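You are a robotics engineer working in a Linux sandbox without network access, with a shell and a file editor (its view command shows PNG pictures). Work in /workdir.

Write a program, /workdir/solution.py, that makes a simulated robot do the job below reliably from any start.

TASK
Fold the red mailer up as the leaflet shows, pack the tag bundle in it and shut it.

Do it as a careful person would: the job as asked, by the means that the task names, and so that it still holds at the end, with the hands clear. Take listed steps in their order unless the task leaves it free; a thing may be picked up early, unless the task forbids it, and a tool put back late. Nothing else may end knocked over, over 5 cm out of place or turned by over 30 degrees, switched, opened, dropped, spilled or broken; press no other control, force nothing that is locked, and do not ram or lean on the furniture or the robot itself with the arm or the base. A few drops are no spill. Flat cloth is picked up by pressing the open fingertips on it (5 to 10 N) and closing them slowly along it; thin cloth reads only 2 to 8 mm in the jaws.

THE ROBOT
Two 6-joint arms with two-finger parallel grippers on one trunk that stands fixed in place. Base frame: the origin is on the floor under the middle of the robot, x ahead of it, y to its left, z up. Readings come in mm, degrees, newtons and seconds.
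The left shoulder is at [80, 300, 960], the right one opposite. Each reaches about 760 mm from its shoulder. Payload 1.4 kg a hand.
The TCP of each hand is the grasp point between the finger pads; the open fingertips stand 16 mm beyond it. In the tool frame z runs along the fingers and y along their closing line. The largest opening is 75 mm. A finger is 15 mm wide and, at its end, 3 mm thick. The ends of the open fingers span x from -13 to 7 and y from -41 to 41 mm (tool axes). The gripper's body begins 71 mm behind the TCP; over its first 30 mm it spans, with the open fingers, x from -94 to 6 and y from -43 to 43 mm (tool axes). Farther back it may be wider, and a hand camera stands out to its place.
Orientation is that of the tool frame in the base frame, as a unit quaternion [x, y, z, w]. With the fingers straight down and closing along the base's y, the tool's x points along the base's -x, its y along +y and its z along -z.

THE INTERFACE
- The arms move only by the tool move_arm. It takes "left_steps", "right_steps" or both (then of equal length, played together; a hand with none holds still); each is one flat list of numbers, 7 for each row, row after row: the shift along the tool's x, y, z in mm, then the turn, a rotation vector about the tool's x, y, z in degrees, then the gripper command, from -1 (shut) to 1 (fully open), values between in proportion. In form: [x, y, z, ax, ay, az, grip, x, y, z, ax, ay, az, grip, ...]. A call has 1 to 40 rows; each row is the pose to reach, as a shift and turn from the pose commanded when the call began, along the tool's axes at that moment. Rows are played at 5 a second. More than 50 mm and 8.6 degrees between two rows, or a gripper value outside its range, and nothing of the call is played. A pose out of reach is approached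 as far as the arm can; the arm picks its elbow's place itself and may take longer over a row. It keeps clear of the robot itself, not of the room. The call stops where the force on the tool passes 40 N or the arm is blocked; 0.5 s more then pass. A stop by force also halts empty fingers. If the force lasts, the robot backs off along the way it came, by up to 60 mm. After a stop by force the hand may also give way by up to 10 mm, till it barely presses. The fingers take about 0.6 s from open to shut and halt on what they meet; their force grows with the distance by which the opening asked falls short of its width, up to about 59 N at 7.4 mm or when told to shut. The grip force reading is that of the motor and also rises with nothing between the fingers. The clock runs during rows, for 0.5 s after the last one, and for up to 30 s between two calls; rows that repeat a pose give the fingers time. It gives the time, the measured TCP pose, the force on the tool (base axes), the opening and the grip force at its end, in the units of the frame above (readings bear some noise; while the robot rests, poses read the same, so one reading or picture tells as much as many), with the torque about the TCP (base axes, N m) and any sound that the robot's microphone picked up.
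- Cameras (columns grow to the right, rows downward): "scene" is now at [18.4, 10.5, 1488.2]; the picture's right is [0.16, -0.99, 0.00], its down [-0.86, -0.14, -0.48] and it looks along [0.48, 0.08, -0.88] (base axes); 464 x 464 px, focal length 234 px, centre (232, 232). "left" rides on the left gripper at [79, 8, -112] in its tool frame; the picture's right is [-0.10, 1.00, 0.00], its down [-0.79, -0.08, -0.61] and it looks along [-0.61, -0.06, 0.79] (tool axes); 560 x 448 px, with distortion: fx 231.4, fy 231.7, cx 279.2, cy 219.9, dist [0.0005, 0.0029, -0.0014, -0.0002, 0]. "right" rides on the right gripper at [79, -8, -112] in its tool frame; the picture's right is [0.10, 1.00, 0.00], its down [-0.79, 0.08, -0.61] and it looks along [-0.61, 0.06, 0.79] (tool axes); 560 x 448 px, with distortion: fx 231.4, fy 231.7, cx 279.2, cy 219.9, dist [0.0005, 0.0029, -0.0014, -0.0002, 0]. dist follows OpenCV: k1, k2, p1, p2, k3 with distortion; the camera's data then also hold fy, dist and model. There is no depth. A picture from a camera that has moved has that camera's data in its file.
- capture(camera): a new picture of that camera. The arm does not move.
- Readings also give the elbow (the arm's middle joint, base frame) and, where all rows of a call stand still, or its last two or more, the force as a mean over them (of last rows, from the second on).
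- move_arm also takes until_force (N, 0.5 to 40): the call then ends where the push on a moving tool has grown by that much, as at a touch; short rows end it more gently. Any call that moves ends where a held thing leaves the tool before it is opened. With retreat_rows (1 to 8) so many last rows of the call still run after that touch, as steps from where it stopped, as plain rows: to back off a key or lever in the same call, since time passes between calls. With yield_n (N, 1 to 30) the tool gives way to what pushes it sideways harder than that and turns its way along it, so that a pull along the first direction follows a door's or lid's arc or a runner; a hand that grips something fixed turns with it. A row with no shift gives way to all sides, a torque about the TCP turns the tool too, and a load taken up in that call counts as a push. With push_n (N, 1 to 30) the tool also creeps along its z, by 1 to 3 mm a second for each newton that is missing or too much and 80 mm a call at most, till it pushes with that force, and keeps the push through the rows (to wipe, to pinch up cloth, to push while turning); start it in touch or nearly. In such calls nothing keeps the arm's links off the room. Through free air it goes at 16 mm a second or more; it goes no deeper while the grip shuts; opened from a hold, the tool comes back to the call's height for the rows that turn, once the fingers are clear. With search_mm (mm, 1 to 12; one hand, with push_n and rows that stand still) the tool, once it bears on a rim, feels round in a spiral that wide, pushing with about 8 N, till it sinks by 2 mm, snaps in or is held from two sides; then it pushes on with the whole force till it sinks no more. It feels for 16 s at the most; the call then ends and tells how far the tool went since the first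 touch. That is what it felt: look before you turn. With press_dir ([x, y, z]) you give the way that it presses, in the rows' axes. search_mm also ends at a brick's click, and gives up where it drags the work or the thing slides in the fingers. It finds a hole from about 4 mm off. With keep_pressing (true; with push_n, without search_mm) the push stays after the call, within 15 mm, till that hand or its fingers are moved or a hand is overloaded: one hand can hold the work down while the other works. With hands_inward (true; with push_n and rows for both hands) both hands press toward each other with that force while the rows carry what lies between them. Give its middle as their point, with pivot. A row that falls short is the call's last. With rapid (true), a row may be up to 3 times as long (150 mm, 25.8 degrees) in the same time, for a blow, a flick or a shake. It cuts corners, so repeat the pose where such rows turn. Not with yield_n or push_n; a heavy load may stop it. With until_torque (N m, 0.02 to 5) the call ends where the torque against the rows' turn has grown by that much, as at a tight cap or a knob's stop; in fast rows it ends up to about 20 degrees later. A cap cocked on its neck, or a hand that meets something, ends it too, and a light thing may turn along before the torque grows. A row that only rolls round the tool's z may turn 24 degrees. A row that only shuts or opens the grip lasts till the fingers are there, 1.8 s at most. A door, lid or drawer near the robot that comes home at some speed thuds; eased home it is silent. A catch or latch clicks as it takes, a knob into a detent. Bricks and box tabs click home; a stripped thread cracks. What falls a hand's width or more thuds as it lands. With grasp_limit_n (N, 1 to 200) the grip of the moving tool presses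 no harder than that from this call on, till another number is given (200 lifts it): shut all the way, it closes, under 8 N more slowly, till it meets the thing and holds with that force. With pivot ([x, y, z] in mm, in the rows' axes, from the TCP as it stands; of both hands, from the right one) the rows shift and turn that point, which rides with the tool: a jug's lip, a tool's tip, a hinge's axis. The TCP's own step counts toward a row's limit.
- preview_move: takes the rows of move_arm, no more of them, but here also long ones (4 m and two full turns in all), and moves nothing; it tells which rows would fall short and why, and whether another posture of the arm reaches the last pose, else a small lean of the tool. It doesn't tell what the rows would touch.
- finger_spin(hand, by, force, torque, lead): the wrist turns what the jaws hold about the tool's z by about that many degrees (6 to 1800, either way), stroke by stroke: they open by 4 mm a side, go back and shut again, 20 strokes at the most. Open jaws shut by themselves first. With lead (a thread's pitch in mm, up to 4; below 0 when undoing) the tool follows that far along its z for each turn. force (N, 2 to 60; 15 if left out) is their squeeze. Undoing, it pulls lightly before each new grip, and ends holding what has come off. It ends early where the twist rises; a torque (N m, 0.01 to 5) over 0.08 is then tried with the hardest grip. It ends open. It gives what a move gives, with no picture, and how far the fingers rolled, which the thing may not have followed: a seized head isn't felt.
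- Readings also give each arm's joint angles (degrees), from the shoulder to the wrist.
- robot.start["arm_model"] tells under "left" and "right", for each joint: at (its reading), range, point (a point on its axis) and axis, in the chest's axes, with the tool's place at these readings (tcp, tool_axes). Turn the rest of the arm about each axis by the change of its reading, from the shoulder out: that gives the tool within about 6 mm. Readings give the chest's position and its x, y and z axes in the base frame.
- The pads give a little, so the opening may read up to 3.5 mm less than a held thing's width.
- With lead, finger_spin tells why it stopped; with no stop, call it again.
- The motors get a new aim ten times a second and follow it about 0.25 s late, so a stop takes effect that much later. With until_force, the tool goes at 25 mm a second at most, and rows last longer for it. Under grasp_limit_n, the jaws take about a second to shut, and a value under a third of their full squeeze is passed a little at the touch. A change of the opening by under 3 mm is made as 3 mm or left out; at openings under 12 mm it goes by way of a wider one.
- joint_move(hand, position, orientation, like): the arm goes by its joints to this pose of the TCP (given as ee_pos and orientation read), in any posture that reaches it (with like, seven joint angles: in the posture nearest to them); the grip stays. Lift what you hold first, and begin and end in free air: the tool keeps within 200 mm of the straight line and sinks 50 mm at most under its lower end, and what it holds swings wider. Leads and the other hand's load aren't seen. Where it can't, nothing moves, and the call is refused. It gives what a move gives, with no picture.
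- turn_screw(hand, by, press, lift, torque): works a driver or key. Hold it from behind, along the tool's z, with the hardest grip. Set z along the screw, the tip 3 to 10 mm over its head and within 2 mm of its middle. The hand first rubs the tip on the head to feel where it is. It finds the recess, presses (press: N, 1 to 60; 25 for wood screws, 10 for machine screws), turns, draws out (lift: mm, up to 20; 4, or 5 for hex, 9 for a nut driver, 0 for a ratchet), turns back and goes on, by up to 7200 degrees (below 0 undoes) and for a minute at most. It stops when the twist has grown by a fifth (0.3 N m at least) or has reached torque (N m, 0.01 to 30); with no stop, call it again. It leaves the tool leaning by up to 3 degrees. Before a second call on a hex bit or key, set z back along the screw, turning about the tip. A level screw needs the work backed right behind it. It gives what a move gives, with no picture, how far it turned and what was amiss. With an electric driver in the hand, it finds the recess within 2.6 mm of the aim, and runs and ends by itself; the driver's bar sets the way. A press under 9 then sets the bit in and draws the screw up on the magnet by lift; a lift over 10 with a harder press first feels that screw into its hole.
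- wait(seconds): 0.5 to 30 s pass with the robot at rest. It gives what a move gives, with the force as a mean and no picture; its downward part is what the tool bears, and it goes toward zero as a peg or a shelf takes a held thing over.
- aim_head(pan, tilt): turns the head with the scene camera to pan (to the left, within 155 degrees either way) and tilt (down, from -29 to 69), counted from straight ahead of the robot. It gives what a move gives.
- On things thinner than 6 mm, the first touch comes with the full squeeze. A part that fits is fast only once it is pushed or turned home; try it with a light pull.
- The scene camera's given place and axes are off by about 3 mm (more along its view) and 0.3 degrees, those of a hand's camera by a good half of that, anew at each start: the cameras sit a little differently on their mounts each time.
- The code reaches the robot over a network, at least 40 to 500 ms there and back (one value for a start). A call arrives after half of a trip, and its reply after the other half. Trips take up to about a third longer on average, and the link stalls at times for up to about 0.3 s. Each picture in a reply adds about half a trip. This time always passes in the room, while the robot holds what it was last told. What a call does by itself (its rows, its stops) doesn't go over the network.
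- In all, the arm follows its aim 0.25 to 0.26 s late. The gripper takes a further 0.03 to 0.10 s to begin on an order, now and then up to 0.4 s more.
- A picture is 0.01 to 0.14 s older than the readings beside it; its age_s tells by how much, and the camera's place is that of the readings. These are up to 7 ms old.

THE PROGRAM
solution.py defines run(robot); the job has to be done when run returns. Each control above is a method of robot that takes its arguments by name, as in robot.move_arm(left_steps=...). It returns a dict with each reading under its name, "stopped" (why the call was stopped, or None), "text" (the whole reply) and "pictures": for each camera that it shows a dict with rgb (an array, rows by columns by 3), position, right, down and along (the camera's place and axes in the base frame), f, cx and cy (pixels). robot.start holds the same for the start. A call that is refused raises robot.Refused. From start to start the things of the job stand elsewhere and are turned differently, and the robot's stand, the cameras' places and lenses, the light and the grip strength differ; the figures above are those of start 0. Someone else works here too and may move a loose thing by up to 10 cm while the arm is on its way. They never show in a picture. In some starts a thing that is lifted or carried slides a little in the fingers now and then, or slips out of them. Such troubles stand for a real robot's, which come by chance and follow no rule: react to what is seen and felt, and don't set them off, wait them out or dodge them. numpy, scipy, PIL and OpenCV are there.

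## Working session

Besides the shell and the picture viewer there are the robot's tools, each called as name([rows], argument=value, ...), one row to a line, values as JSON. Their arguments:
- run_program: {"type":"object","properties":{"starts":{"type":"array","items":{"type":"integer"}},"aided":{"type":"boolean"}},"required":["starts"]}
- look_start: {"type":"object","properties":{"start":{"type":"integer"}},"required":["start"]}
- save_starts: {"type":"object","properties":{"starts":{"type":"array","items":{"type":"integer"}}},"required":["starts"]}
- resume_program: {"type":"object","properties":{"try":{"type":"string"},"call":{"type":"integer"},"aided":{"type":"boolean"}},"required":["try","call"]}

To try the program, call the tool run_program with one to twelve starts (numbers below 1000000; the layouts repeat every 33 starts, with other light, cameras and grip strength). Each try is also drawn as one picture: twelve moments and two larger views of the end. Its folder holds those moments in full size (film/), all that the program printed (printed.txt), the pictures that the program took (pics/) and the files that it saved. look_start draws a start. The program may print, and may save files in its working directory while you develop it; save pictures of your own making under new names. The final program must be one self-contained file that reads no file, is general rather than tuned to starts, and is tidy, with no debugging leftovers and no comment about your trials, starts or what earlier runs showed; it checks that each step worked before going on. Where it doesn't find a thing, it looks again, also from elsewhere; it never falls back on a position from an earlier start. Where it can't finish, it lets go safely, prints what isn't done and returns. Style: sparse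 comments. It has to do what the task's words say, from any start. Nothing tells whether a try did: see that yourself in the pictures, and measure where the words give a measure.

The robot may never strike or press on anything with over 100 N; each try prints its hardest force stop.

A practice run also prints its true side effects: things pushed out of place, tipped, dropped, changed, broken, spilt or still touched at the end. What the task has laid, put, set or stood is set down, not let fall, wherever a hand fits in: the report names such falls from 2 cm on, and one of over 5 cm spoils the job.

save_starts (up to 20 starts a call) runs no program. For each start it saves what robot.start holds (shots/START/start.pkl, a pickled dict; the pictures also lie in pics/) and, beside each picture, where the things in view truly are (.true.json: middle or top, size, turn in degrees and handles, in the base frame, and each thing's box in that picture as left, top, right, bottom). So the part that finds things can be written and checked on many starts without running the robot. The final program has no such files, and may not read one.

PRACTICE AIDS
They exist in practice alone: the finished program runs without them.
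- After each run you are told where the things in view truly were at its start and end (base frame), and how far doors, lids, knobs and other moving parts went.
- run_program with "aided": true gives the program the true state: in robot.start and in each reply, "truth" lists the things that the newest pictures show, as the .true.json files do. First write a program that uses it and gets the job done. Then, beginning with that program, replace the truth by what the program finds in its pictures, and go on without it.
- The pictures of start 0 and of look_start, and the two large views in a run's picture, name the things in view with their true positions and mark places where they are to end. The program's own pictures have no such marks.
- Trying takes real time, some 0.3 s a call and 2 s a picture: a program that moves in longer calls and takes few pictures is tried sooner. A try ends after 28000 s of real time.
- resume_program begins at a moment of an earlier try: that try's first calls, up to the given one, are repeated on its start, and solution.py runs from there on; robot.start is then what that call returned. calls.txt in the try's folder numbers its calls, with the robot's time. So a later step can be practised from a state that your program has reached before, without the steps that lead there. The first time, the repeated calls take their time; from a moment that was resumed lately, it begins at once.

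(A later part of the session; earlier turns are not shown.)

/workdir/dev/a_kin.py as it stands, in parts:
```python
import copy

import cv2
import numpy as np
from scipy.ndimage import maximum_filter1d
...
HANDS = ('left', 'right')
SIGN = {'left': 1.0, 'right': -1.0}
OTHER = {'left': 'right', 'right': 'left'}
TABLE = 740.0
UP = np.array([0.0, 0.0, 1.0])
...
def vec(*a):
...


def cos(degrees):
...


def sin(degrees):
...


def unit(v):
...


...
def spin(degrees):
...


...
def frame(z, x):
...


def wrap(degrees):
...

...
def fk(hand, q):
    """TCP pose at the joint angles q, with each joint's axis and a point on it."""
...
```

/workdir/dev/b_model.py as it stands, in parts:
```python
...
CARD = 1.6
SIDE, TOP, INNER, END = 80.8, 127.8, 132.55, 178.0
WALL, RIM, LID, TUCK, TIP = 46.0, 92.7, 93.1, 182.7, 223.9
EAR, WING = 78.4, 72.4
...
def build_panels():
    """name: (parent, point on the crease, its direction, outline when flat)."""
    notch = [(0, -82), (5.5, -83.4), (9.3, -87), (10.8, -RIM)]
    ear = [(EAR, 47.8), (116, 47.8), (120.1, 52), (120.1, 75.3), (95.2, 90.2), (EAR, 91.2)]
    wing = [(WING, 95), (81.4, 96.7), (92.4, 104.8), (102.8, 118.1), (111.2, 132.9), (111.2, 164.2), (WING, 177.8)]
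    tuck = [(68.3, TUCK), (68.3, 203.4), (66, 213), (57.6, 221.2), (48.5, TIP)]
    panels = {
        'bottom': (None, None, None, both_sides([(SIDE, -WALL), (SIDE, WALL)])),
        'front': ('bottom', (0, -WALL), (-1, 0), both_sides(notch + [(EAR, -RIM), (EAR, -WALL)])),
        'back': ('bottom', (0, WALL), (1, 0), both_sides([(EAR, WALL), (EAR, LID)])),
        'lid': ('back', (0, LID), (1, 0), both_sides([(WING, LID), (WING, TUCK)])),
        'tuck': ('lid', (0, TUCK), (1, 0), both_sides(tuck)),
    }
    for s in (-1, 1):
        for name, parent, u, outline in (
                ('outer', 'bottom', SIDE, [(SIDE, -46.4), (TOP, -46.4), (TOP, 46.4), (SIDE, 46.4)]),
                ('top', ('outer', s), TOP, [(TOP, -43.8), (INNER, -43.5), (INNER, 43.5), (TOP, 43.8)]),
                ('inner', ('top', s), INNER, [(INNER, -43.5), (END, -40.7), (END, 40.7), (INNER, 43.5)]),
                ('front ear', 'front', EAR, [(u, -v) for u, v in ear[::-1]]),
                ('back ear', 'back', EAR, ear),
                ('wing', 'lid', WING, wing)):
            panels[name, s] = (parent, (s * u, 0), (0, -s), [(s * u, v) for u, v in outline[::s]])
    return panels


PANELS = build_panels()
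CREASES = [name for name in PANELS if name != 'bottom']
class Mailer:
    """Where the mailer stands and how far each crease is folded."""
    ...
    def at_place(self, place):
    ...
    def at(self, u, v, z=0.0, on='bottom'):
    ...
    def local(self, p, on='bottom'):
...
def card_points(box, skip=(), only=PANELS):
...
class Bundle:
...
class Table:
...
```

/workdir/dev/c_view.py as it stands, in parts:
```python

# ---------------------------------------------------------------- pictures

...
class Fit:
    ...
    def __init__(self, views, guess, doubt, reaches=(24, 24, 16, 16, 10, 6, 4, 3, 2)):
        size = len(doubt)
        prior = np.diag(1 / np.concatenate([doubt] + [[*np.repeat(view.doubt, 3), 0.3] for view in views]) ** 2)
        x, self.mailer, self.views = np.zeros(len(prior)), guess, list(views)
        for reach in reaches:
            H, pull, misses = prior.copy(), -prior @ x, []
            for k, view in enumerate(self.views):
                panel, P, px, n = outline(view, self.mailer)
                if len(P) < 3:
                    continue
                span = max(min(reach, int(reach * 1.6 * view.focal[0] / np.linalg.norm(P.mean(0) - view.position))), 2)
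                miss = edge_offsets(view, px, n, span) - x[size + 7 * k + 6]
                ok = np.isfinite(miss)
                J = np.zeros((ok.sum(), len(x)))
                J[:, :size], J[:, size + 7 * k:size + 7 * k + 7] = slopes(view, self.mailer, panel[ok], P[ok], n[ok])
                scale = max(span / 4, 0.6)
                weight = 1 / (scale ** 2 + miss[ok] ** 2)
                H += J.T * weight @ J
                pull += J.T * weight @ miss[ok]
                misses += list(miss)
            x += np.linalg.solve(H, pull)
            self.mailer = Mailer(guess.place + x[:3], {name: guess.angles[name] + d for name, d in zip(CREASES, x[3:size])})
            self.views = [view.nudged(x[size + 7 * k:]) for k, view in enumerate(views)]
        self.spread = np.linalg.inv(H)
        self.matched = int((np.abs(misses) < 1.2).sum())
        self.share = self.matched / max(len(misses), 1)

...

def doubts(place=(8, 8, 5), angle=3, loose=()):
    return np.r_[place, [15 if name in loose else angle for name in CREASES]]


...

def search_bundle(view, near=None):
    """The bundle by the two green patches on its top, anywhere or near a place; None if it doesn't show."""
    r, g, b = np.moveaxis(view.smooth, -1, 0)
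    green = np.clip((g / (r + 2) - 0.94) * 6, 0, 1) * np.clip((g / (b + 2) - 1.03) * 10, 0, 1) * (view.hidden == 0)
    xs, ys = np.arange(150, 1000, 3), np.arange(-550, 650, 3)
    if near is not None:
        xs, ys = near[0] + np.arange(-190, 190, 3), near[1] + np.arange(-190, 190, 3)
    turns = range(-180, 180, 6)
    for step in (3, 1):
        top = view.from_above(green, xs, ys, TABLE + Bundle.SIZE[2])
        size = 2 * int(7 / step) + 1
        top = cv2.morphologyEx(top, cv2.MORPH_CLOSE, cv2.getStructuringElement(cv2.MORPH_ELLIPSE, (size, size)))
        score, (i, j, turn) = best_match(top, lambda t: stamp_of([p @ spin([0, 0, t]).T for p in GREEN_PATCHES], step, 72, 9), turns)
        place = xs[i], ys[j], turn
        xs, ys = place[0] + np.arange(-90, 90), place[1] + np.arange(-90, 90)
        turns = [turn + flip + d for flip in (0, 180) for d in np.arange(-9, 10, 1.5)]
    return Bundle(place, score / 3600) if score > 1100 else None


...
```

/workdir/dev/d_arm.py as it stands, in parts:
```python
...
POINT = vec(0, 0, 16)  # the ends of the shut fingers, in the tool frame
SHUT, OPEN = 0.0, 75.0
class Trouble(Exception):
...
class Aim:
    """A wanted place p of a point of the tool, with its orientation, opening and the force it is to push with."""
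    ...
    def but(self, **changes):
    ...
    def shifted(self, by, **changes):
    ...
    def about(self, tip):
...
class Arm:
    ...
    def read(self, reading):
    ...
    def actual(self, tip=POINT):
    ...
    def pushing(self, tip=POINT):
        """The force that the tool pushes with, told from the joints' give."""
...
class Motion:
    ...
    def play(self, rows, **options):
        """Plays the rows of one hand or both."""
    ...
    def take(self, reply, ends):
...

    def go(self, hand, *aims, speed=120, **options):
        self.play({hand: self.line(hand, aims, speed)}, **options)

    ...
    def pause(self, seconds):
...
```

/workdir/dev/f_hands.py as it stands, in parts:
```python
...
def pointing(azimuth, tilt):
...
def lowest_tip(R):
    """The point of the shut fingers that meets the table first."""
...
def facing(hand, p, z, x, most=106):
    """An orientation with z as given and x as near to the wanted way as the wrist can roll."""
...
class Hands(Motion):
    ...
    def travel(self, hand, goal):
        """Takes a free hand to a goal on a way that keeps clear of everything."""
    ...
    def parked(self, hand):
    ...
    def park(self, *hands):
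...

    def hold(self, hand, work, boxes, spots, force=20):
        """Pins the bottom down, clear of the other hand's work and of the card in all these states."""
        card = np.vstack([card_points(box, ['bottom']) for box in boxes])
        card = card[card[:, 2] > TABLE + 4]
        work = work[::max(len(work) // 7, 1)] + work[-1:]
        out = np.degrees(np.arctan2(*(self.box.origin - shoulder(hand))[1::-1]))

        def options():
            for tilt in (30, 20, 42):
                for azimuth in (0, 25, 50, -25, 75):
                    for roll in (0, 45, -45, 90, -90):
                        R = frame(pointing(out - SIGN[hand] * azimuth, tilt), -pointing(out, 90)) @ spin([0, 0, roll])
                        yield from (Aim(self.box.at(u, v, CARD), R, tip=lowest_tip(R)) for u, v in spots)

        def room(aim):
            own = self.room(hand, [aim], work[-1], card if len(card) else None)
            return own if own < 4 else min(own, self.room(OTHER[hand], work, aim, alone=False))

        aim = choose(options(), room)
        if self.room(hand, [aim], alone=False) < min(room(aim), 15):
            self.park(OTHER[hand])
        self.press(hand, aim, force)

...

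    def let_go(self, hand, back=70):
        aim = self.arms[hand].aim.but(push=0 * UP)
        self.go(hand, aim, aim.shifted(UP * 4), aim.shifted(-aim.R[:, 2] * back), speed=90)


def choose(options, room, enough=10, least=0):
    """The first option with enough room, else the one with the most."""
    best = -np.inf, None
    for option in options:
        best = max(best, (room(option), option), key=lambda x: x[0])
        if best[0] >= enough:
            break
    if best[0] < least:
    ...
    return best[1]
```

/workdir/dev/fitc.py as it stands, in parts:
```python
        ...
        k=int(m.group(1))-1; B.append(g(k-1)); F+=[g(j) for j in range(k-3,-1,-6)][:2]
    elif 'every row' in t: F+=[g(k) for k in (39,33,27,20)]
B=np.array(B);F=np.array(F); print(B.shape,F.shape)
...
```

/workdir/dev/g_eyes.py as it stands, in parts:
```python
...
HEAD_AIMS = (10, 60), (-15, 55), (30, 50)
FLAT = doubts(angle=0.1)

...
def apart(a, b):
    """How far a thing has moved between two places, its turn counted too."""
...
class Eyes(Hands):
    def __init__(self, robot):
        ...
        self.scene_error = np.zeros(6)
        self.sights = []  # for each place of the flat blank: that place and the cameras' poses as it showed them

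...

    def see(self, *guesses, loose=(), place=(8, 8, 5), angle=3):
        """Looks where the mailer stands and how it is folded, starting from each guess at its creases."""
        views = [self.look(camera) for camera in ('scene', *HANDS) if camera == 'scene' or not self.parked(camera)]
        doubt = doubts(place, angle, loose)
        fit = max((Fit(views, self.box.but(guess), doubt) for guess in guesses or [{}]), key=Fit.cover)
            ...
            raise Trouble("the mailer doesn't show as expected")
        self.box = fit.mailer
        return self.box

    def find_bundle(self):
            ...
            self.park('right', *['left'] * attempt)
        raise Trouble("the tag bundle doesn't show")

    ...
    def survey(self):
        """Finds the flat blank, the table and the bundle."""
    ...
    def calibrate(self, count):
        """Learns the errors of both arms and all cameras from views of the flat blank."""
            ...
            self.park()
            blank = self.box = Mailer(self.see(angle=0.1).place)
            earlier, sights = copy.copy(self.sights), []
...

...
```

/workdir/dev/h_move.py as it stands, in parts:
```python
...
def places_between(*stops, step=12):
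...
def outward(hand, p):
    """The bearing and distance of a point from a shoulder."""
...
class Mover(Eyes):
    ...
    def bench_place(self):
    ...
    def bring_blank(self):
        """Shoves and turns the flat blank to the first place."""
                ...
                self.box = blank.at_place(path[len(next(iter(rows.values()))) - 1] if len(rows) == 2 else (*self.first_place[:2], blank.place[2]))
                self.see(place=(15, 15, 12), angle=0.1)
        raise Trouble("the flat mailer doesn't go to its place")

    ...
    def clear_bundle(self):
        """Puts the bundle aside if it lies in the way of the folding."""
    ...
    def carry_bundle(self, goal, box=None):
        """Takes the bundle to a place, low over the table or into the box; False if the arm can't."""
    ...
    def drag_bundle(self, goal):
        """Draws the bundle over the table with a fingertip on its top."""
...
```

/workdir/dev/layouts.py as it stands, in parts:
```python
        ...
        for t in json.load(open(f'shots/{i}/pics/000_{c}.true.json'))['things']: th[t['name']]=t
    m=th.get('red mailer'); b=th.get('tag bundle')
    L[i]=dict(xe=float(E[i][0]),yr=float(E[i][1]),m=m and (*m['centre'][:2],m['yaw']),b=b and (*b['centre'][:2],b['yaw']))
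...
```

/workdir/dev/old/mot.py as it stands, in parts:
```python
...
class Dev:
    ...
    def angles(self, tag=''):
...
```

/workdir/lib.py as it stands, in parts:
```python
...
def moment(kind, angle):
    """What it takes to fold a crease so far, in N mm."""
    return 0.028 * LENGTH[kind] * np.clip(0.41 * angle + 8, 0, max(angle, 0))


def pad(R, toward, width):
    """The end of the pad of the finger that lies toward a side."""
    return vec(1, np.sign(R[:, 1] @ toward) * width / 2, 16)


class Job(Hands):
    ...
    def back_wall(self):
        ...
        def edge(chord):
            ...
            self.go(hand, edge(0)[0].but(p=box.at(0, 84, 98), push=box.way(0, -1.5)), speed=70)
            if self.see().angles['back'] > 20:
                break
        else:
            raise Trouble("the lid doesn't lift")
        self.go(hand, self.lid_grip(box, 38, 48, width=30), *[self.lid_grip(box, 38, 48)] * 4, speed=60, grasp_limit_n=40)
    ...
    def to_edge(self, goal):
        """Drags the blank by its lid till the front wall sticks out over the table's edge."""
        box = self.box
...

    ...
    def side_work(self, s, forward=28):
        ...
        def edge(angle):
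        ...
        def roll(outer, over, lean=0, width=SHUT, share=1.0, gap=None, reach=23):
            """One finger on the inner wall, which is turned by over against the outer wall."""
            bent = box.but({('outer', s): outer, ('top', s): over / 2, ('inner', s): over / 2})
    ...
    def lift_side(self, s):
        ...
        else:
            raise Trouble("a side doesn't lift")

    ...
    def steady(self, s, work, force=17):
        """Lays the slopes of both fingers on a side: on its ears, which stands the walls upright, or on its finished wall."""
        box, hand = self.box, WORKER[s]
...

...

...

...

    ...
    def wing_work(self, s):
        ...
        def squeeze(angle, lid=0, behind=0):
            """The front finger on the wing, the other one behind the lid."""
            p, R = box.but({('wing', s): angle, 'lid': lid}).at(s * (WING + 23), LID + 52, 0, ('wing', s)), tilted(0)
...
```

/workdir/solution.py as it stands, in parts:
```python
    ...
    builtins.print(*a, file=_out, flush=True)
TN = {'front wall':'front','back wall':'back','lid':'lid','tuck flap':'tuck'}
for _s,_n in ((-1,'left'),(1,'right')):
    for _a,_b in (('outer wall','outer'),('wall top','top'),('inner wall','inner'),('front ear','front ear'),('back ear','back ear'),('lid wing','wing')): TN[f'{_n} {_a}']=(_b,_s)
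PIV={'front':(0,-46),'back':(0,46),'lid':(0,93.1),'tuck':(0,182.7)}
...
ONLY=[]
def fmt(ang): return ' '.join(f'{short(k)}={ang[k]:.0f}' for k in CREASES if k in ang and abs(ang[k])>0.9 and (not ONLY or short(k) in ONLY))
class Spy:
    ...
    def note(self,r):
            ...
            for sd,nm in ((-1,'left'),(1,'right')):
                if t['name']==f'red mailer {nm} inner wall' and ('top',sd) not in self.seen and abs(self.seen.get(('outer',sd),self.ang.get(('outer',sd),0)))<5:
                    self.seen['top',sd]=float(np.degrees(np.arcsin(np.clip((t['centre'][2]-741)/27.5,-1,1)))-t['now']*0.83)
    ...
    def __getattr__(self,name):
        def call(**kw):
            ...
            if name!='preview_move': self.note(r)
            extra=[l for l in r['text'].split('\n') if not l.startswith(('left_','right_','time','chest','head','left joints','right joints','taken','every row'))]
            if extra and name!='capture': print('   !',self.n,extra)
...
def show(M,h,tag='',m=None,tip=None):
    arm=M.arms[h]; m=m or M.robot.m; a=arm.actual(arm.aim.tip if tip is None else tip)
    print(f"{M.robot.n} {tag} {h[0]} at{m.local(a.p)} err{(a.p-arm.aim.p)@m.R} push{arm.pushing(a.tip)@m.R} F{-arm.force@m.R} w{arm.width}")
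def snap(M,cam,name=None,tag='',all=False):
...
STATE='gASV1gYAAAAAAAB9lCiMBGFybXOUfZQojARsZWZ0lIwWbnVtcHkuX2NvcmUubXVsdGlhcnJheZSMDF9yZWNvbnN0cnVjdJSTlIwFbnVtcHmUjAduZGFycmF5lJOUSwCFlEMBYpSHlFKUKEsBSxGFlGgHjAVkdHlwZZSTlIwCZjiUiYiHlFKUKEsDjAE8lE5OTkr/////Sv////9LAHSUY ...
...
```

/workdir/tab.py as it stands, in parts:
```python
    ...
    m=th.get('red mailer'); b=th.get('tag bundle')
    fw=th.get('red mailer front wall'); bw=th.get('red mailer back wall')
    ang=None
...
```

```bash
cd /workdir && python3 - <<'E'
import re
def sub(path,a,b,cnt=1):
    s=open(path).read(); assert a in s,(path,a); open(path,'w').write(s.replace(a,b,cnt))
sub('dev/c_view.py',"x, self.mailer, self.views = np.zeros(len(prior)), guess, list(views)","x, self.guess, self.mailer, self.views = np.zeros(len(prior)), guess, guess, list(views)")
sub('dev/c_view.py',"""def doubts(place=(8, 8, 5), angle=3, loose=()):
    return np.r_[place, [15 if name in loose else angle for name in CREASES]]""","""def doubts(place=(8, 8, 5), loose=()):
    return np.r_[place, [15 if name in loose else 2 if loose else 0.1 for name in CREASES]]""")
sub('dev/c_view.py',"def search_bundle(view, near=None):","def search_bundle(view, near=None, least=0.5):")
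sub('dev/c_view.py',"if score > 1100 else None","if score > 3600 * least else None")
sub('dev/g_eyes.py',"FLAT = doubts(angle=0.1)","FLAT = doubts()")
sub('dev/g_eyes.py',"""        self.sights = []""","""        self.loose = set()  # the creases that may have moved
        self.sights = []""")
sub('dev/g_eyes.py',"""    def see(self, *guesses, loose=(), place=(8, 8, 5), angle=3):""","""    def see(self, *guesses, place=(8, 8, 5)):""")
sub('dev/g_eyes.py',"doubt = doubts(place, angle, loose)","doubt = doubts(place, self.loose)")
sub('dev/g_eyes.py',"""        self.box = fit.mailer
        return self.box
""","""        self.box = fit.guess.but({name: fit.mailer.angles[name] for name in self.loose}).at_place(fit.mailer.place)
        self.override()  #D
        return self.box

    def confirm(self):
        planned = self.box
        if apart(self.see(), planned) > 14:
            raise Trouble('the mailer has been moved')
""")
sub('dev/g_eyes.py',"blank = self.box = Mailer(self.see(angle=0.1).place)","blank = self.see()")
sub('dev/h_move.py',"self.see(angle=0.1)","self.see()",9)
sub('dev/h_move.py',"self.see(place=(15, 15, 12), angle=0.1)","self.see(place=(15, 15, 12))")
s=open('dev/f_hands.py').read()
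i=s.index("    def hold(self"); j=s.index("    def let_go(")
open('dev/f_hands.py','w').write(s[:i]+s[j:])
sub('dev/f_hands.py',"""

def choose(options""","""
    def free_hands(self):
        \"\"\"Lets go of whatever the hands hold or press on, and takes them out of the way.\"\"\"
        order = sorted(HANDS, key=lambda hand: np.linalg.norm(self.arms[hand].aim.push))
        for hand in order:
            arm = self.arms[hand]
            with suppress(Trouble):
                if arm.astray:
                    self.settle(hand)
                if not self.parked(hand):
                    loose = arm.actual().but(width=min(arm.width + 16, OPEN))
                    ways = [loose.shifted(way * far) for far in (70, 40) for way in (-loose.R[:, 2], UP, unit(UP - loose.R[:, 2]))]
                    self.go(hand, loose, loose, choose(ways, lambda aim: self.room(hand, [aim]), 5, -np.inf), speed=60, grasp_limit_n=200)
        for hand in order * 2:
            with suppress(Trouble):
                self.park(hand)


def choose(options""")
sub('dev/a_kin.py',"import copy\n","import copy\nfrom contextlib import suppress\nfrom functools import partial\n")
sub('dev/d_arm.py',"""    def go(self, hand""","""    def settle(self, hand):
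        \"\"\"Makes the command agree with the arm again after a move that fell short.\"\"\"
        arm = self.arms[hand]
        p, R = fk(hand, arm.q)[:2]
        with suppress(self.robot.Refused):
            self.take(self.robot.joint_move(hand=hand, position=p.tolist(), orientation=Rotation.from_matrix(R).as_quat().tolist()),
                      {hand: (arm.q.copy(), arm.actual())})
        arm.astray = False

    def go(self, hand""")
E
cat > dev/k_job.py <<'E'


# ---------------------------------------------------------------- folding

LENGTH = {'front': 157, 'back': 157, 'lid': 145, 'tuck': 137, 'outer': 93, 'top': 87, 'ear': 43, 'wing': 83}
WORKER = {-1: 'left', 1: 'right'}
WALLS = 'front', 'back'


def moment(kind, angle):
    """What it takes to fold a crease so far, in N mm."""
    return 0.028 * LENGTH[kind] * np.clip(0.41 * angle + 8, 0, max(angle, 0))


def pad(R, toward, width):
    """The end of the pad of the finger that lies toward a side."""
    return vec(1, np.sign(R[:, 1] @ toward) * width / 2, 16)


def side_angles(s, outer, top, inner):
    return {('outer', s): outer, ('top', s): top, ('inner', s): inner}


def lid_grip(box, back, bend, width=SHUT, push=0 * UP):
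    box = box.but({'back': back, 'lid': bend})
    return Aim(box.at(0, LID, CARD / 2, 'lid'), frame(box.way(0, -1, 0, 'lid'), box.way(-1, 0)), width, push, vec(1, 0, 78))


def wall_grip(box, angle, width=SHUT):
    box = box.but({'front': angle})
    return Aim(box.at(-42, -WALL - 22, CARD / 2, 'front'), frame(box.way(0, 1, 0, 'front'), box.way(-1, 0)), width)


class Folder(Mover):
    def hold(self, hand, work, boxes, spots, force=20):
        """Pins the card down on one of these spots, clear of the other hand's work and of the card in all these states."""
        card = np.vstack([card_points(box, ['bottom']) for box in boxes])
        card = card[card[:, 2] > TABLE + 4]
        work = work[::max(len(work) // 7, 1)] + work[-1:]
        out = outward(hand, self.box.origin)[0]

        def options():
            for tilt in (30, 20, 42):
                for azimuth in (0, 25, 50, -25, 75):
                    for roll in (0, 45, -45, 90, -90):
                        R = frame(pointing(out - SIGN[hand] * azimuth, tilt), -pointing(out, 90)) @ spin([0, 0, roll])
                        yield from (Aim(self.box.at(u, v, CARD), R, tip=lowest_tip(R)) for u, v in spots)

        def room(aim):
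            own = self.room(hand, [aim], work[-1], card if len(card) else None)
            return own if own < 4 else min(own, self.room(OTHER[hand], work, aim, alone=False))

        aim = choose(options(), room)
        if self.room(hand, [aim], alone=False) < min(room(aim), 15):
            self.park(OTHER[hand])
        self.travel(hand, aim.shifted(-aim.R[:, 2] * 60))
        self.confirm()
        self.go(hand, aim.shifted(-aim.R[:, 2] * 4), speed=100)
        self.go(hand, aim.shifted(UP * 2), aim.but(push=-UP * 4), aim.but(push=-UP * force), speed=50)

    def steady(self, s, work):
        """Lays the slopes of both fingers on a side: on its ears, which stands the walls upright, or on its finished wall."""
        hand = WORKER[s]
        ears = (self.box.angles['front ear', s] + self.box.angles['back ear', s]) / 2
        first = min(self.box.angles[wall] for wall in WALLS)

        def skis(R, angle, force=0):
            box = self.box
            if box.angles['outer', s] > 80:
                return Aim(box.at(s * 78, -12, 48.6), R, 24, -UP * force, vec(-15, 0, 6))
            p = box.local(box.but({'front': angle, ('front ear', s): ears}).at(s * (EAR + 33), -WALL - 34.5, 0.8, ('front ear', s)))
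            return Aim(box.at(p[0], 0, p[2]), R, min(OPEN, -2 * p[1] * (R[:, 1] @ box.way(0, 1)) * s - 6), -UP * force, vec(-21, 0, 0))

        def room(R):
            return min(self.room(hand, [skis(R, first), skis(R, 90)], work[0]), self.room(WORKER[-s], work, skis(R, 90), alone=False))

        ways = [self.box.way(-s * cos(turn), sin(turn)) for turn in (0, -10, -20, 10, -30)]
        R = choose((frame(way * sin(tilt) - UP * cos(tilt), way) for tilt in (44, 50) for way in ways), room, 14)
        self.travel(hand, skis(R, first).shifted(UP * 30))
        self.confirm()
        self.go(hand, skis(R, first).shifted(UP * 3), skis(R, first, 7), skis(R, first, 7), speed=50)
        self.play({hand: [skis(R, a, 11) for a in np.arange(min(first, 90), 93, 6)] + [skis(R, 92, 17)]})
        self.box = self.box.but({'front': 90, 'back': 90})
        self.see()

    def release(self, hand):
        self.let_go(hand)
        self.park(hand, OTHER[hand])

    def pry(self, hand, edge, angles, force):
        """Lifts a flat flap by the friction of a pad on its cut edge; gives the way off it."""
        def pushed(angle, along, down=0, out=0):
            aim, inward = edge(angle)
            return aim.shifted(-inward * out, push=inward * along - UP * down)
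        self.travel(hand, pushed(0, 0, out=4).shifted(UP * 30))
        self.go(hand, pushed(0, 0, out=4).shifted(UP * 3), speed=80)
        touch = (0, 1, 4), (0, 5, 4), (0, 5, 4), (3, 5, 2), (6, 4), (6, 4), (force(0) + 1, 2.5), (force(0), 1)
        self.play({hand: [pushed(0, *x) for x in touch] + [pushed(a, force(a)) for a in angles]})
        return pushed(angles[-1], 0), pushed(angles[-1] * 0.8, 0, out=22)

    # ------------------------------------------------------------ back wall

    def lid_edge(self, chord):
        box = self.box
        R, r = frame(box.way(0, -sin(4), -cos(4)), box.way(-1, 0)), TIP - WALL - min(chord, 45) ** 2 / 400
        return (Aim(box.at(0, WALL + r * cos(chord), r * sin(chord) + 0.2), R, 70, tip=pad(R, box.way(0, 1), 70)),
                box.way(0, -cos(chord), -sin(chord)))

    def lid_folded(self, back, bend, share=1.0):
        force = (moment('back', back) + moment('lid', -bend)) / (LID - WALL)
        return lid_grip(self.box, back, bend, push=share * force * self.box.way(0, -sin(back), cos(back)))

    def lift_lid(self):
        hand = 'left'
        # a first lift leaves the edge just off the table, where the pad gets below it
        self.go(hand, *self.pry(hand, self.lid_edge, np.arange(1, 20, 2), lambda a: 7), speed=60)
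        for _ in range(4):
            self.pry(hand, self.lid_edge, np.r_[1:30:2, 31:65:3], lambda a: np.interp(a, (15, 40, 55), (4, 2, 1)))
            self.go(hand, self.lid_edge(0)[0].but(p=self.box.at(0, 84, 98), push=self.box.way(0, -1.5)), speed=70)
            if self.see({'back': 33, 'lid': 59}, {'back': 0, 'lid': 0}).angles['back'] > 20:
                return self.go(hand, lid_grip(self.box, 38, 48, 30), *[lid_grip(self.box, 38, 48)] * 4, speed=60, grasp_limit_n=40)
            self.box = self.box.but({'back': 0, 'lid': 0})
        raise Trouble("the lid doesn't lift")

    def take_lid(self):
        """Takes the raised lid between the fingers, coming from its side."""
        grip = partial(lid_grip, self.box, self.box.angles['back'], self.box.angles['lid'])
        self.travel('left', grip(OPEN).shifted(self.box.way(-150, 0)))
        self.confirm()
        self.go('left', grip(OPEN), grip(30), *[grip()] * 4, speed=90, grasp_limit_n=40)

    def back_wall(self):
        flat = self.box.at(0, TIP, 0, 'tuck')[2] < TABLE + 60
        if flat:
            self.box = Mailer(self.box.place)
            self.bring_blank()
        self.loose |= {'back', 'lid'}
        self.hold('right', [self.lid_edge(0)[0], self.lid_edge(40)[0], self.lid_folded(90, 0), self.lid_folded(140, -45)],
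                  [self.box.but({'back': 140, 'lid': -45})], [(0, -18), (15, -18)])
        self.see()
        self.lift_lid() if flat else self.take_lid()
        self.go('left', *[self.lid_folded(*x) for x in ((55, 32), (72, 16), (90, 0))], speed=60)
        self.go('left', *[self.lid_folded(*x) for x in ((110, -20), (125, -35), (140, -45))], speed=70)
        self.go('left', self.lid_folded(120, -30, 0.5), self.lid_folded(100, -15, 0), self.lid_folded(82, 0, 0), speed=70)
        self.box = self.box.but({'back': 82, 'lid': 0})
        self.go('left', lid_grip(self.box, 82, 0).shifted(UP * 4))
        self.let_go('right')
        self.park('right')
        self.drag_by_lid()

    def drag_by_lid(self):
        """Takes the blank to where its front wall sticks out over the table's edge."""
        box = self.box
        path = places_between(box.place, box.place + np.r_[(self.edge_place - box.place)[:2], wrap((self.edge_place - box.place)[2])])
        self.play({'left': [lid_grip(Mailer(place), 82, 0).shifted(UP * 4) for place in path]})
        self.box = box.but({'back': 82, 'lid': 0}).at_place(self.edge_place)
        box = self.see()
        self.hold('right', [lid_grip(box, 82, 0)], [box], [(104, 0), (150, 0)], 12)
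        self.go('left', lid_grip(box, 82, 0, OPEN), lid_grip(box, 82, 0, OPEN).shifted(box.way(-150, 0)), speed=100)
        self.box = box.but({'back': 72, 'lid': -12})
        self.let_go('right')
        self.park()

    # ------------------------------------------------------------ front wall

    def front_push(self, angle, share=1.0):
        box = self.box
        R, width = frame(box.way(0.1, 0.17, -1), box.way(-1, 0)), np.interp(angle, (0, 40, 90), (75, 70, 30))
        if angle < 80:
            p, push = box.at(-42, -WALL - 45.5 * cos(angle), 0.8 + 45.5 * sin(angle)) + R[:, 2] * 8, box.way(0, 4)
        else:
            p = box.but({'front': angle}).at(-42, -WALL - 38, 0, 'front')
            push = moment('front', angle) / 38 * box.way(0, sin(angle), cos(angle))
        return Aim(p, R, width, push * share, pad(R, box.way(0, -1), width))

    def front_wall(self):
        hand, push = 'left', self.front_push
        if not 10 < self.table.front - self.box.at(-42, -RIM)[0] < 40 or abs(wrap(self.box.place[2] + 90)) > 15:
            self.take_lid()
            self.go(hand, lid_grip(self.box, 82, 0).shifted(UP * 4), speed=60)
            self.drag_by_lid()
            self.see()
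        self.loose.add('front')
        self.hold('right', [push(a) for a in range(0, 141, 20)], [self.box.but({'front': a}) for a in (90, 140)], [(40, 22), (25, 22)])
        self.see()
        start = push(0, 0).shifted(self.box.way(0, -7))
        self.travel(hand, start.shifted(UP * 40))
        self.go(hand, start, speed=80)
        self.go(hand, push(0), speed=30)
        self.play({hand: [push(a) for a in range(0, 141, 5)] + [push(a, 0) for a in range(135, 80, -10)]})
        if self.see({'front': 80}, {'front': 0}).angles['front'] < 50:
            raise Trouble("the front wall doesn't lift")
        self.go(hand, wall_grip(self.box, 78, 30), *[wall_grip(self.box, 78)] * 3, speed=60, grasp_limit_n=30)
        self.let_go('right')
        self.park('right')
        self.drag_by_wall(78)

    def drag_by_wall(self, angle):
        """Takes the box by its front wall to where the hands have room."""
        box, hand, rest = self.box, 'left', min(angle, 72) if angle < 85 else angle
        path = places_between(box.place, box.place + np.r_[(self.bench_place - box.place)[:2], wrap((self.bench_place - box.place)[2])])
        self.play({hand: [wall_grip(Mailer(place), angle) for place in path]})
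        self.box = box = box.but({'front': rest}).at_place(self.bench_place)
        self.go(hand, wall_grip(box, rest), wall_grip(box, rest, 30), wall_grip(box, rest, 30), speed=60)
        self.let_go(hand)
        self.park(hand)

    def centre_box(self):
        """Brings the box back to its place if it has got away from it."""
        miss = self.box.place - self.bench_place
        if np.abs(miss[:2]).max() > 25 or abs(wrap(miss[2])) > 10:
            angle = self.box.angles['front']
            grip = wall_grip(self.box, angle, 30)
            self.travel('left', grip.shifted(-60 * grip.R[:, 2]))
            self.confirm()
            self.go('left', wall_grip(self.box, angle, 30), *[wall_grip(self.box, angle)] * 3, speed=60, grasp_limit_n=30)
            self.drag_by_wall(angle)
            self.see(place=(12, 12, 10))

    # ------------------------------------------------------------ ears

    def ear_push(self, s, wall, angle, share=1.0):
        box, name, t = self.box, (wall + ' ear', s), 1 if wall == 'back' else -1
        bent = box.but({name: angle, wall: np.interp(angle, (0, 110, 160), (box.angles[wall], 58, 45))})
        p, turn = bent.at(s * (EAR + 29), t * (WALL + 15), -4, name), np.interp(angle, (0, 90, 160), (-10, 0, 35))
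        R = facing(WORKER[s], p, box.way(-s * cos(turn) * sin(38), t * sin(turn) * sin(38), -cos(38)), box.way(-s, 0))
        return Aim(p, R, SHUT, share * moment('ear', angle) / 29 * bent.way(0, 0, 1, name), vec(1, 0, 16))

    def ears(self, s):
        hand = WORKER[s]
        self.centre_box()
        self.hold(OTHER[hand], [self.ear_push(s, wall, a) for wall in WALLS for a in (-25, 60, 110, 160)], [self.box], [(-s * 10, 0), (-s * 25, 0)])
        self.see()
        for wall in WALLS:
            name, push = (wall + ' ear', s), partial(self.ear_push, s, wall)
            self.loose.add(name)
            for _ in range(3):
                first = self.box.angles[name] - 25
                if first > 45:
                    break
                self.travel(hand, push(first, 0).shifted(-40 * push(first).R[:, 2]))
                self.go(hand, push(first, 0))
                self.play({hand: [push(a) for a in np.linspace(first + 10, 160, 19)] + [push(a, 0) for a in range(150, 50, -15)]})
                self.let_go(hand, 50)
                self.see({name: 86, wall: 55}, {})
        self.release(OTHER[hand])

    # ------------------------------------------------------------ side walls

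    def side_lean(self, s, lean):
        return self.box.R @ spin([0, s * lean, 0]) @ spin([28, 0, 0]) @ frame(-UP, (0, -1, 0))

    def side_edge(self, s, angle):
        box, R = self.box, self.side_lean(s, 4)
        return (Aim(box.at(s * (131 + 47 * cos(angle)), -22, 47 * sin(angle) + 0.2), R, 40, tip=pad(R, box.way(s, 0), 40) + (6, 0, 0)),
                box.way(-s * cos(angle), 0, -sin(angle)))

    def side_push(self, s, outer, over, lean=0, width=SHUT, reach=23, share=1.0):
        """One finger on the inner wall, which is turned by over against the outer wall."""
        box = self.box
        bent = box.but(side_angles(s, outer, over / 2, over / 2))
        p, R = bent.at(s * (INNER + reach), -6, 0, ('inner', s)), self.side_lean(s, lean)
        arms = [box.local(p) - box.local(bent.at(s * u, 0, 0.8, on)) for u, on in ((SIDE, 'bottom'), (130, ('top', s)))]
        force = np.linalg.solve([(-a[2], s * a[0]) for a in arms], [moment('outer', outer), moment('top', over / 2)])
        force *= share * min(1, 4.5 / max(np.linalg.norm(force), 1e-6))
        tip = pad(R, box.way(-s, 0), width + np.interp(outer + over, (170, 200), (5.6, 0))) + (5, 0, 0)
        return Aim(p, R, width, box.way(s * force[0], 0, force[1]), tip)

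    def lift_side(self, s):
        for _ in range(6):
            if self.box.at(s * END, 0, 0, ('inner', s))[2] > TABLE + 11:
                return
            self.go(WORKER[s], *self.pry(WORKER[s], partial(self.side_edge, s), np.arange(4, 77, 6), lambda a: 4), speed=60)
            self.see(side_angles(s, 0, 17, 3), side_angles(s, 0, 0, 0))
        raise Trouble("a side doesn't lift")

    def roll_side(self, s):
        hand, way, push = WORKER[s], self.box.way, partial(self.side_push, s)
        under = push(0, 25, 50, share=0)
        self.travel(hand, under.shifted(way(s * 45, 0, 25)))
        self.go(hand, under.shifted(way(s * 30, 0)), under, push(10, 42, 50, share=0.5), push(35, 50, 45), push(50, 54, 35),
                push(65, 60, 22, 25), push(80, 66, 10, 45), push(90, 75, 0, 56, 30), speed=45)
        self.go(hand, *[push(*x, 32) for x in ((88, 105, -5, 56), (88, 130, -12, 54), (90, 152, -20, 42))], speed=45)
        self.peek()  #D

    def lock_side(self, s):
        """Pinches the doubled wall and slides down it till the tab drops into its slot."""
        hand, R = WORKER[s], self.side_lean(s, -20)

        def pinch(u, z, width=None):
            gap = (SIDE + CARD / 2 - u) * cos(20) + (48.6 - z) * sin(20)
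            return Aim(self.box.at(s * u, -6, z), R, gap if width is None else width, tip=pad(R, self.box.way(-s, 0), gap) + (5, 0, 0))
        self.heard = ''
        self.go(hand, pinch(62, 19), pinch(62, 19), speed=40)
        shut = pinch(75.2, 22.5, SHUT)
        self.go(hand, pinch(68, 20.5, SHUT), *[shut] * 4, grasp_limit_n=30)
        self.peek()  #D
        self.go(hand, shut, shut, shut.shifted(-UP * 12), speed=15, grasp_limit_n=5)
        self.peek()  #D
        self.go(hand, *[shut.shifted(-UP * 5, width=34)] * 3, grasp_limit_n=200)
        self.let_go(hand)
        return 'click' in self.heard

    def side(self, s):
        self.centre_box()
        self.loose |= set(side_angles(s, 0, 0, 0))
        push = partial(self.side_push, s)
        self.steady(-s, [self.side_edge(s, 76)[0], push(90, 75, 0, 56, 30), push(90, 152, -20, 42, 32), push(90, 180, -20, 12, 25)])
        self.lift_side(s)
        self.roll_side(s)
        self.box = self.box.but({**side_angles(s, 90, 90, 90), ('front ear', s): 90, ('back ear', s): 90})
        if not self.lock_side(s):
            raise Trouble("a side wall's tab didn't click")
        self.loose -= {*side_angles(s, 0, 0, 0), ('front ear', s), ('back ear', s), *WALLS}
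        self.release(WORKER[-s])

    # ------------------------------------------------------------ lid

    def wing_tilt(self, s, turn):
        return self.box.R @ spin([0, 0, -s * turn]) @ frame((-s * sin(50), 0, -cos(50)), (s, 0, 0))

    def wing_grip(self, s, angle, width=SHUT):
        p = self.box.but({'lid': 0, ('wing', s): angle}).at(s * (WING + 16), LID + 48, CARD / 2, ('wing', s))
        return Aim(p, self.wing_tilt(s, angle), width, tip=vec(-5, 0, 16))

    def wing_squeeze(self, s, angle, lid=0, behind=0):
        """The front finger on the wing, the other one behind the lid."""
        box = self.box.but({'lid': 0})
        p, R = box.but({('wing', s): angle, 'lid': lid}).at(s * (WING + 23), LID + 52, 0, ('wing', s)), self.wing_tilt(s, 0)
        width = box.local(p, 'lid')[2] + behind
        tip = pad(R, box.way(0, -1), width + np.interp(angle, (70, 110), (5.6, 0))) - (6, 0, 0)
        return Aim(p, R, width, box.way(-s * np.interp(angle, (60, 100, 140), (0, 3.5, 0)), 0), tip)

    def wing(self, s):
        hand, grip, squeeze = WORKER[s], partial(self.wing_grip, s), partial(self.wing_squeeze, s)
        self.centre_box()
        self.loose.add(('wing', s))
        self.steady(-s, [grip(0), grip(60), grip(115), squeeze(165)])
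        way = self.box.way
        if self.box.angles['wing', s] < 35:
            start = grip(0, 60).shifted(way(0, 8))
            self.travel(hand, start.shifted(way(s * 45, 0, 15)))
            self.go(hand, start, grip(0, 30), *[grip(0)] * 3, speed=80, grasp_limit_n=25)
            self.play({hand: [grip(a) for a in np.r_[np.linspace(5, 115, 23), np.linspace(108, 60, 8)]] + [grip(60, 16)] * 2})
            self.go(hand, grip(60, 16).shifted(way(s * 22, -38, 10)), speed=80)
            self.peek()  #D
        else:
            self.travel(hand, squeeze(55, -10, 36).shifted(way(s * 50, -10, 5)))
        start = squeeze(55, -10, 36)
        self.go(hand, start.shifted(way(s * 35, -10, 5)), start.shifted(way(s * 12, 0)), speed=120)
        self.go(hand, *[squeeze(*x) for x in ((70, -10, 36), (95, -11, 36), (115, -13, 36), (128, -8, 15), (142, 0, 0), (168, 0, 0), (168, 0, 0))], speed=45)
        self.peek()  #D
        loose = squeeze(168).about(POINT).but(width=62).shifted(way(0, -17))
        self.go(hand, loose, loose.shifted(way(s * 50, 0, 20)), speed=60)
        self.box = self.box.but({('wing', s): 88, 'lid': -8})
        self.release(OTHER[hand])

    def tuck_grip(self, lid, tuck, width=SHUT):
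        box = self.box.but({'lid': lid, 'tuck': tuck})
        return Aim(box.at(-25, TUCK + 12, CARD / 2, 'tuck'), frame(box.way(0, -1, 0, 'tuck'), box.way(-1, 0)), width)

    def tuck_squeeze(self, lid, tuck, tilt=8, behind=0, reach=28, force=0):
        """One finger on the tuck flap, the other behind or on the lid."""
        box = self.box.but({'lid': lid, 'tuck': tuck})
        lean = np.interp(self.bench_place[0], (410, 480), (16, 25))
        p, R = box.at(-12, TUCK + reach, 0, 'tuck'), box.R @ spin([tilt, 0, 0]) @ frame((sin(lean), 0, -cos(lean)), (-1, 0, 0))
        width = box.local(p, 'lid')[2] / cos(lid - tilt) + behind
        tip = pad(R, box.way(0, -1), width + np.interp(tuck + lid - tilt, (70, 110), (5.6, 0))) + (6, 0, 0)
        return Aim(p, R, width, unit(box.at(-12, LID, 0, 'lid') - p) * force, tip)

    def lid_press(self, lid, tilt, width, force):
        R = self.tuck_squeeze(lid, 90, tilt).R
        return Aim(self.box.but({'lid': lid}).at(-12, TUCK - 26, 0, 'lid'), R, width, -UP * force, pad(R, self.box.way(0, 1), width) + (6, 0, 0))

    def fold_tuck(self):
        hand, grip = 'left', self.tuck_grip
        start = grip(0, 8, 70).shifted(self.box.way(0, 14))
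        self.travel(hand, start.shifted(UP * 50))
        self.go(hand, start, grip(4, 8, 30), *[grip(4, 8)] * 3, speed=80, grasp_limit_n=25)
        self.play({hand: [grip(4 - 22 * t, 8 + 92 * t) for t in np.linspace(0.05, 1, 20)]
                   + [grip(-18 + 14 * t, 100 - 48 * t) for t in np.linspace(0.15, 1, 7)] + [grip(-4, 52, 24)] * 2})
        self.go(hand, grip(-4, 52, 24).shifted(-grip(-4, 52).R[:, 2] * 40), speed=80)
        self.see({'lid': -8, 'tuck': 50}, {'lid': -8})

    def lid(self):
        hand, grip, squeeze, press = 'left', self.tuck_grip, self.tuck_squeeze, self.lid_press
        self.centre_box()
        self.loose.add('tuck')
        self.steady(1, [grip(4, 8), grip(-7, 50), grip(-18, 100), squeeze(15, 64, 0, 25), squeeze(0, 165)])
        for _ in range(3):
            if self.box.angles['tuck'] < 35:
                self.fold_tuck()
        start = squeeze(-8, 50, 8, 25, 31)
        self.travel(hand, start.shifted(self.box.way(0, 8, 20)))
        self.go(hand, start.shifted(self.box.way(0, 4, 4)), squeeze(8, 54, 4, 25, 30, 0.5), squeeze(16, 64, -2, 20, 29, 1),
                squeeze(20, 80, -8, 15, force=2), squeeze(22, 95, -8, 6, force=3), squeeze(22, 106, -8, force=3), squeeze(24, 112, -8),
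                speed=45, grasp_limit_n=40)
        self.peek()  #D
        self.let_go('right')
        self.play({hand: [squeeze(a, 112, a - 32) for a in np.linspace(28, 75, 14)]})
        self.peek()  #D
        self.go(hand, press(75, 25, 42, 2), press(78, 5, 52, 3), speed=45)
        self.go(hand, press(89, 0, 56, 5), press(93, 0, 56, 10), press(93, 0, 56, 10), speed=30)
        self.peek()  #D
        self.box = self.box.but({'lid': 91, 'tuck': 88})
        self.park('right')
        # a crease that is held for a while springs back less
        self.pause(8)
        self.release(hand)
E
cat > dev/m_run.py <<'E'


# ---------------------------------------------------------------- the job

class Job(Folder):
    def __init__(self, robot):
        super().__init__(robot)
        self.ready = self.packed = False

    def prepare(self):
        self.survey()
        self.calibrate(3)
        self.clear_bundle()
        self.bring_blank()
        self.calibrate(5)
        self.clear_bundle()
        self.ready = True

    def pack(self):
        self.centre_box()
        for _ in range(4):
            self.find_bundle()
            goal = Bundle((*self.box.at(0, 2)[:2], self.box.place[2]))
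            if self.carry_bundle(goal, self.box):
                break
            self.drag_bundle(self.box.at(185, -30))
            self.park()
        self.park()
        self.see()
        u, v, _ = self.box.local(self.find_bundle().origin)
        self.packed = abs(u) < 24 and abs(v) < 18

    def steps(self):
        """Each step's name and action, what the creases may look like after it, and whether it is done."""
        def folded(*names, least=62):
            return lambda: all(self.box.angles[name] > least for name in names)
        yield 'finding the things', self.prepare, [], lambda: self.ready
        yield 'back wall', self.back_wall, [{'back': a, 'lid': b} for a, b in ((70, -10), (25, 25), (0, 0))], folded('back', least=55)
        yield 'front wall', self.front_wall, [{'front': a} for a in (72, 35, 0)], folded('front', least=55)
        for s in (-1, 1):
            ears = [(wall + ' ear', s) for wall in WALLS]
            yield f'{WORKER[s]} ears', partial(self.ears, s), [dict(zip(ears, x)) for x in ((85, 85), (85, 0), (0, 0))], folded(*ears)
        for s in (1, -1):
            outcomes = [side_angles(s, *x) for x in ((90, 90, 90), (45, 50, 50), (0, 17, 3))]
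            yield f'{WORKER[s]} side wall', partial(self.side, s), outcomes, folded(('outer', s), ('inner', s), least=75)
        yield 'packing the tag bundle', self.pack, [], lambda: self.packed
        for s in (1, -1):
            yield f'{WORKER[s]} wing', partial(self.wing, s), [{('wing', s): a} for a in (88, 55, 0)], folded(('wing', s), least=72)
        yield 'shutting the lid', self.lid, [{'lid': a, 'tuck': b} for a, b in ((91, 88), (50, 55), (-8, 50))], folded('lid', least=82)

    def attempt(self, action, outcomes, done):
        for _ in range(4):
            try:
                action()
            except Trouble as trouble:
                print('Trouble:', trouble)
                self.troubled()  #D
                self.free_hands()
            with suppress(Trouble):
                if outcomes:
                    self.see({}, *outcomes)
                if done():
                    return True
        return False

    def work(self):
        steps = list(self.steps())
        for k, (name, *step) in enumerate(steps):
            if self.skipped(k, name): continue  #D
            if not self.attempt(*step):
                return print('Not done:', ', '.join(name for name, *_ in steps[k:]))
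        print('The mailer is packed and shut.')


def run(robot):
    job = Job(robot)
    try:
        job.work()
    except Exception as error:
        job.free_hands()
        print('Not finished:', repr(error))
E
cat > dev/dbg.py <<'E'

import builtins, pickle, time, traceback, base64
np.set_printoptions(precision=1, suppress=True, linewidth=200)
_out = open('out.txt', 'w')
def print(*a):
    builtins.print(*a, file=_out, flush=True)
TN = {'front wall':'front','back wall':'back','lid':'lid','tuck flap':'tuck'}
for _s,_n in ((-1,'left'),(1,'right')):
    for _a,_b in (('outer wall','outer'),('wall top','top'),('inner wall','inner'),('front ear','front ear'),('back ear','back ear'),('lid wing','wing')): TN[f'{_n} {_a}']=(_b,_s)
PIV={'front':(0,-46),'back':(0,46),'lid':(0,93.1),'tuck':(0,182.7)}
for _s in(-1,1): PIV.update({('outer',_s):(_s*80.8,0),('top',_s):(_s*127.8,0),('inner',_s):(_s*132.55,0),('front ear',_s):(_s*78.4,-70),('back ear',_s):(_s*78.4,70),('wing',_s):(_s*72.4,137.1)})
def short(n): return n if isinstance(n,str) else 'LR'[n[1]>0]+''.join(w[0] for w in n[0].split())
def fmt(ang,only=None): return ' '.join(f'{short(k)}={ang[k]:.0f}' for k in CREASES if k in ang and abs(ang[k])>0.9 and (only is None or k in only))
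class Spy:
    def __init__(self, robot):
        self.robot=robot; self.start=robot.start; self.Refused=robot.Refused; self.n=0; self.ang={}; self.m=None; self.t=0; self.bundle=None; self.tilt=0; self.z=741; self.seen={}; self.piv={}; self.place=None; self.shots=0
        self.note(robot.start)
    def note(self,r):
        self.t=r.get('time',self.t); tr=r.get('truth') or []; self.truth=tr
        for t in tr:
            nm=t['name'].replace('red mailer ','')
            if nm in TN: self.seen[TN[nm]]=t['now']; self.piv[TN[nm]]=t['pivot']
            if nm=='tag bundle': self.bundle=t
            if t['name']=='red mailer': self.place=np.array([*t['centre'][:2],t['yaw']]); self.tilt=t['tilt']; self.z=t['centre'][2]
        for t in tr:
            for sd,nm in ((-1,'left'),(1,'right')):
                if t['name']==f'red mailer {nm} inner wall' and ('top',sd) not in self.seen and abs(self.seen.get(('outer',sd),self.ang.get(('outer',sd),0)))<5:
                    self.seen['top',sd]=float(np.degrees(np.arcsin(np.clip((t['centre'][2]-741)/27.5,-1,1)))-t['now']*0.83)
        self.ang.update(self.seen); self.m=None
    def true(self,base=None):
        if self.place is None and not self.piv: return None
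        ang={**(base.angles if base else self.ang),**self.seen}; x0=self.place if self.place is not None else base.place; w=1 if self.place is not None else 0.01
        def f(x):
            m=Mailer(x,ang); return np.concatenate([w*(x-x0)]+[(m.at(*PIV[k],0.8,on=k)-p)[:2] for k,p in self.piv.items() if PANELS[k][0]=='bottom' or PANELS[k][0] in self.piv])
        return Mailer(least_squares(f,x0,loss='soft_l1').x,ang)
    def __getattr__(self,name):
        def call(**kw):
            r=getattr(self.robot,name)(**kw); self.n+=1
            if name!='capture': self.seen={}; self.piv={}; self.place=None
            if name=='capture': self.note(r); self.last=r['pictures'][kw['camera']]
            else: self.t=r.get('time',self.t)
            extra=[l for l in r['text'].split('\n') if not l.startswith(('left_','right_','time','chest','head','left joints','right joints','taken','every row'))]
            if extra and name!='capture': print('   !',self.n,extra)
            return r
        return call
def show(M,h,tag='',tip=None):
    arm=M.arms[h]; m=M.box; a=arm.actual(arm.aim.tip if tip is None else tip)
    print(f"{M.robot.n} {tag} {h[0]} at{m.local(a.p)} err{(a.p-arm.aim.p)@m.R} push{arm.pushing(a.tip)@m.R} F{-arm.force@m.R} w{arm.width}")
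def packv(v):
    return dict(jpg=cv2.imencode('.png',v.rgb.astype(np.uint8))[1],hidden=np.packbits(v.hidden),position=v.position,axes=v.axes,focal=v.focal,centre=v.centre,dist=v.dist,camera=v.camera,mount=v.mount)
def dplace(a,b): d=a-b; d[2]=wrap(d[2]); return d
USE_TRUTH=False; PEEK=True; SAVE=True; STOP=99; ONCE=False
class Dev(Job):
    first=0; step=0
    def who(self): return next(f.name for f in traceback.extract_stack()[::-1] if f.name not in('who','saw','see','confirm','peek','bundled','troubled'))
    def saw(self,views,guesses,doubt,fit):
        S=self.robot; t=self.t=S.true(fit.mailer); m=fit.mailer
        if SAVE: pickle.dump(dict(views=[packv(v) for v in views],place=self.box.place,angles=self.box.angles,guesses=guesses,doubt=doubt,loose=set(self.loose),true=t and t.place,seen=dict(S.seen),fit=(m.place,m.angles),who=self.who(),step=self.step),open(f'see{S.n:03d}.pk','wb'))
        ang=' '.join(f"{short(k)}={m.angles[k]:.0f}"+(f"/{S.seen[k]:.0f}" if k in S.seen and abs(S.seen[k]-m.angles[k])>4 else '' if k in S.seen else '?') for k in CREASES if k in self.loose or (k in S.seen and abs(S.seen[k]-m.angles[k])>6))
        print(f" {S.n} {self.who()} {''.join(v.camera[0] for v in views)} {m.place.round()} e{dplace(m.place,t.place) if t else ''} {fit.share:.2f}/{fit.matched} {ang}"+(f' tilt{S.tilt}' if S.tilt>1 else ''))
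    def override(self):
        if USE_TRUTH and self.t:
            if apart(self.t,self.box)>5: self.box=self.box.at_place(self.t.place); print('   PLACE FIXED')
            fix={k:a for k,a in self.robot.seen.items() if k in self.loose and abs(a-self.box.angles[k])>8}
            if fix: self.box=self.box.but(fix); print('   FIXED',fmt(fix))
    def peek(self,*a):
        if not PEEK: return
        S=self.robot; S.capture(camera='scene')
        for h in HANDS:
            if not self.parked(h) and np.linalg.norm(self.arms[h].aim.push)<15: S.capture(camera=h); show(self,h,'   '+self.who())
        print('       ',S.place,fmt(S.seen,self.loose))
    def stocked(self,view):
        S=self.robot; T=self.table; t=S.true(self.box)
        print(f' {S.n} stock',self.box.place,t and dplace(self.box.place,t.place),'table',T.front,T.right,T.left,T.leaflet); self.bundled()
    def bundled(self):
        b,t=self.bundle,self.robot.bundle
        print(f'   {self.robot.n} bundle',b and b.place,b and round(b.match,2),t and b and dplace(b.place,np.array([*t['centre'][:2],t['yaw']]))*(1,1,1),t and (t['centre'],t['tilt']))
    def find_bundle(self):
        b=super().find_bundle(); self.bundled(); return b
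    def sighted(self,view,fit):
        self.marks=getattr(self,'marks','')+f' {view.camera[0]}{fit.share:.2f}/{fit.matched}/{np.linalg.norm(fit.views[0].position-view.position):.0f}'
    def adjusted(self,solved):
        print('   sights',self.marks,'cost',round(solved.cost,1),'n',len(solved.fun),'shift',solved.x[40:]); self.marks=''
    def troubled(self):
        print('   ',self.robot.n,' < '.join(f'{f.name}:{f.lineno}' for f in traceback.extract_tb(__import__('sys').exc_info()[2])[::-1]),getattr(self,'gaps',''))
        if ONCE: raise RuntimeError('stop')
    def skipped(self,k,name):
        if k<self.first or k>STOP: return True
        self.step=k; print(f'== {k} {name} call {self.robot.n} t={self.robot.t:.0f} cpu={time.process_time():.0f}'); self.keep(k)
    def keep(self,k):
        T=self.table
        pickle.dump(dict(arms={h:(a.cal,a.sent,vars(a.aim)) for h,a in self.arms.items()},box=self.box and (self.box.place,self.box.angles),bundle=self.bundle and self.bundle.place,table=T and (T.front,T.right,T.left,T.leaflet),
            more=dict(first=k,loose=self.loose,scene_error=self.scene_error,ready=self.ready,packed=self.packed),n=self.robot.n),open(f'state{k}.pk','wb'))
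    def restore(self):
        st=pickle.loads(base64.b64decode(STATE))
        for h,(cal,sent,aim) in st['arms'].items():
            a=self.arms[h]; a.cal=cal; a.sent=sent; a.aim=Aim(**aim)
        self.box=Mailer(*st['box']); self.bundle=None if st['bundle'] is None else Bundle(st['bundle']); self.table=Table(*st['table']); vars(self).update(st['more']); self.robot.n=st['n']
def main(M,S): M.work()
def run(robot):
    S=Spy(robot); M=Dev(S)
    try:
        if 'STATE' in globals(): M.restore()
        main(M,S)
    except Exception:
        print(traceback.format_exc()[-900:]); print(getattr(M,'gaps',None))
    print(f'== end call {S.n} t={S.t:.0f} cpu={time.process_time():.0f}')
E
cat > dev/x1.py <<'E'
USE_TRUTH=True; ONCE=True
E
./mk.sh dev/x1.py && echo ok
```

```text
ok
```

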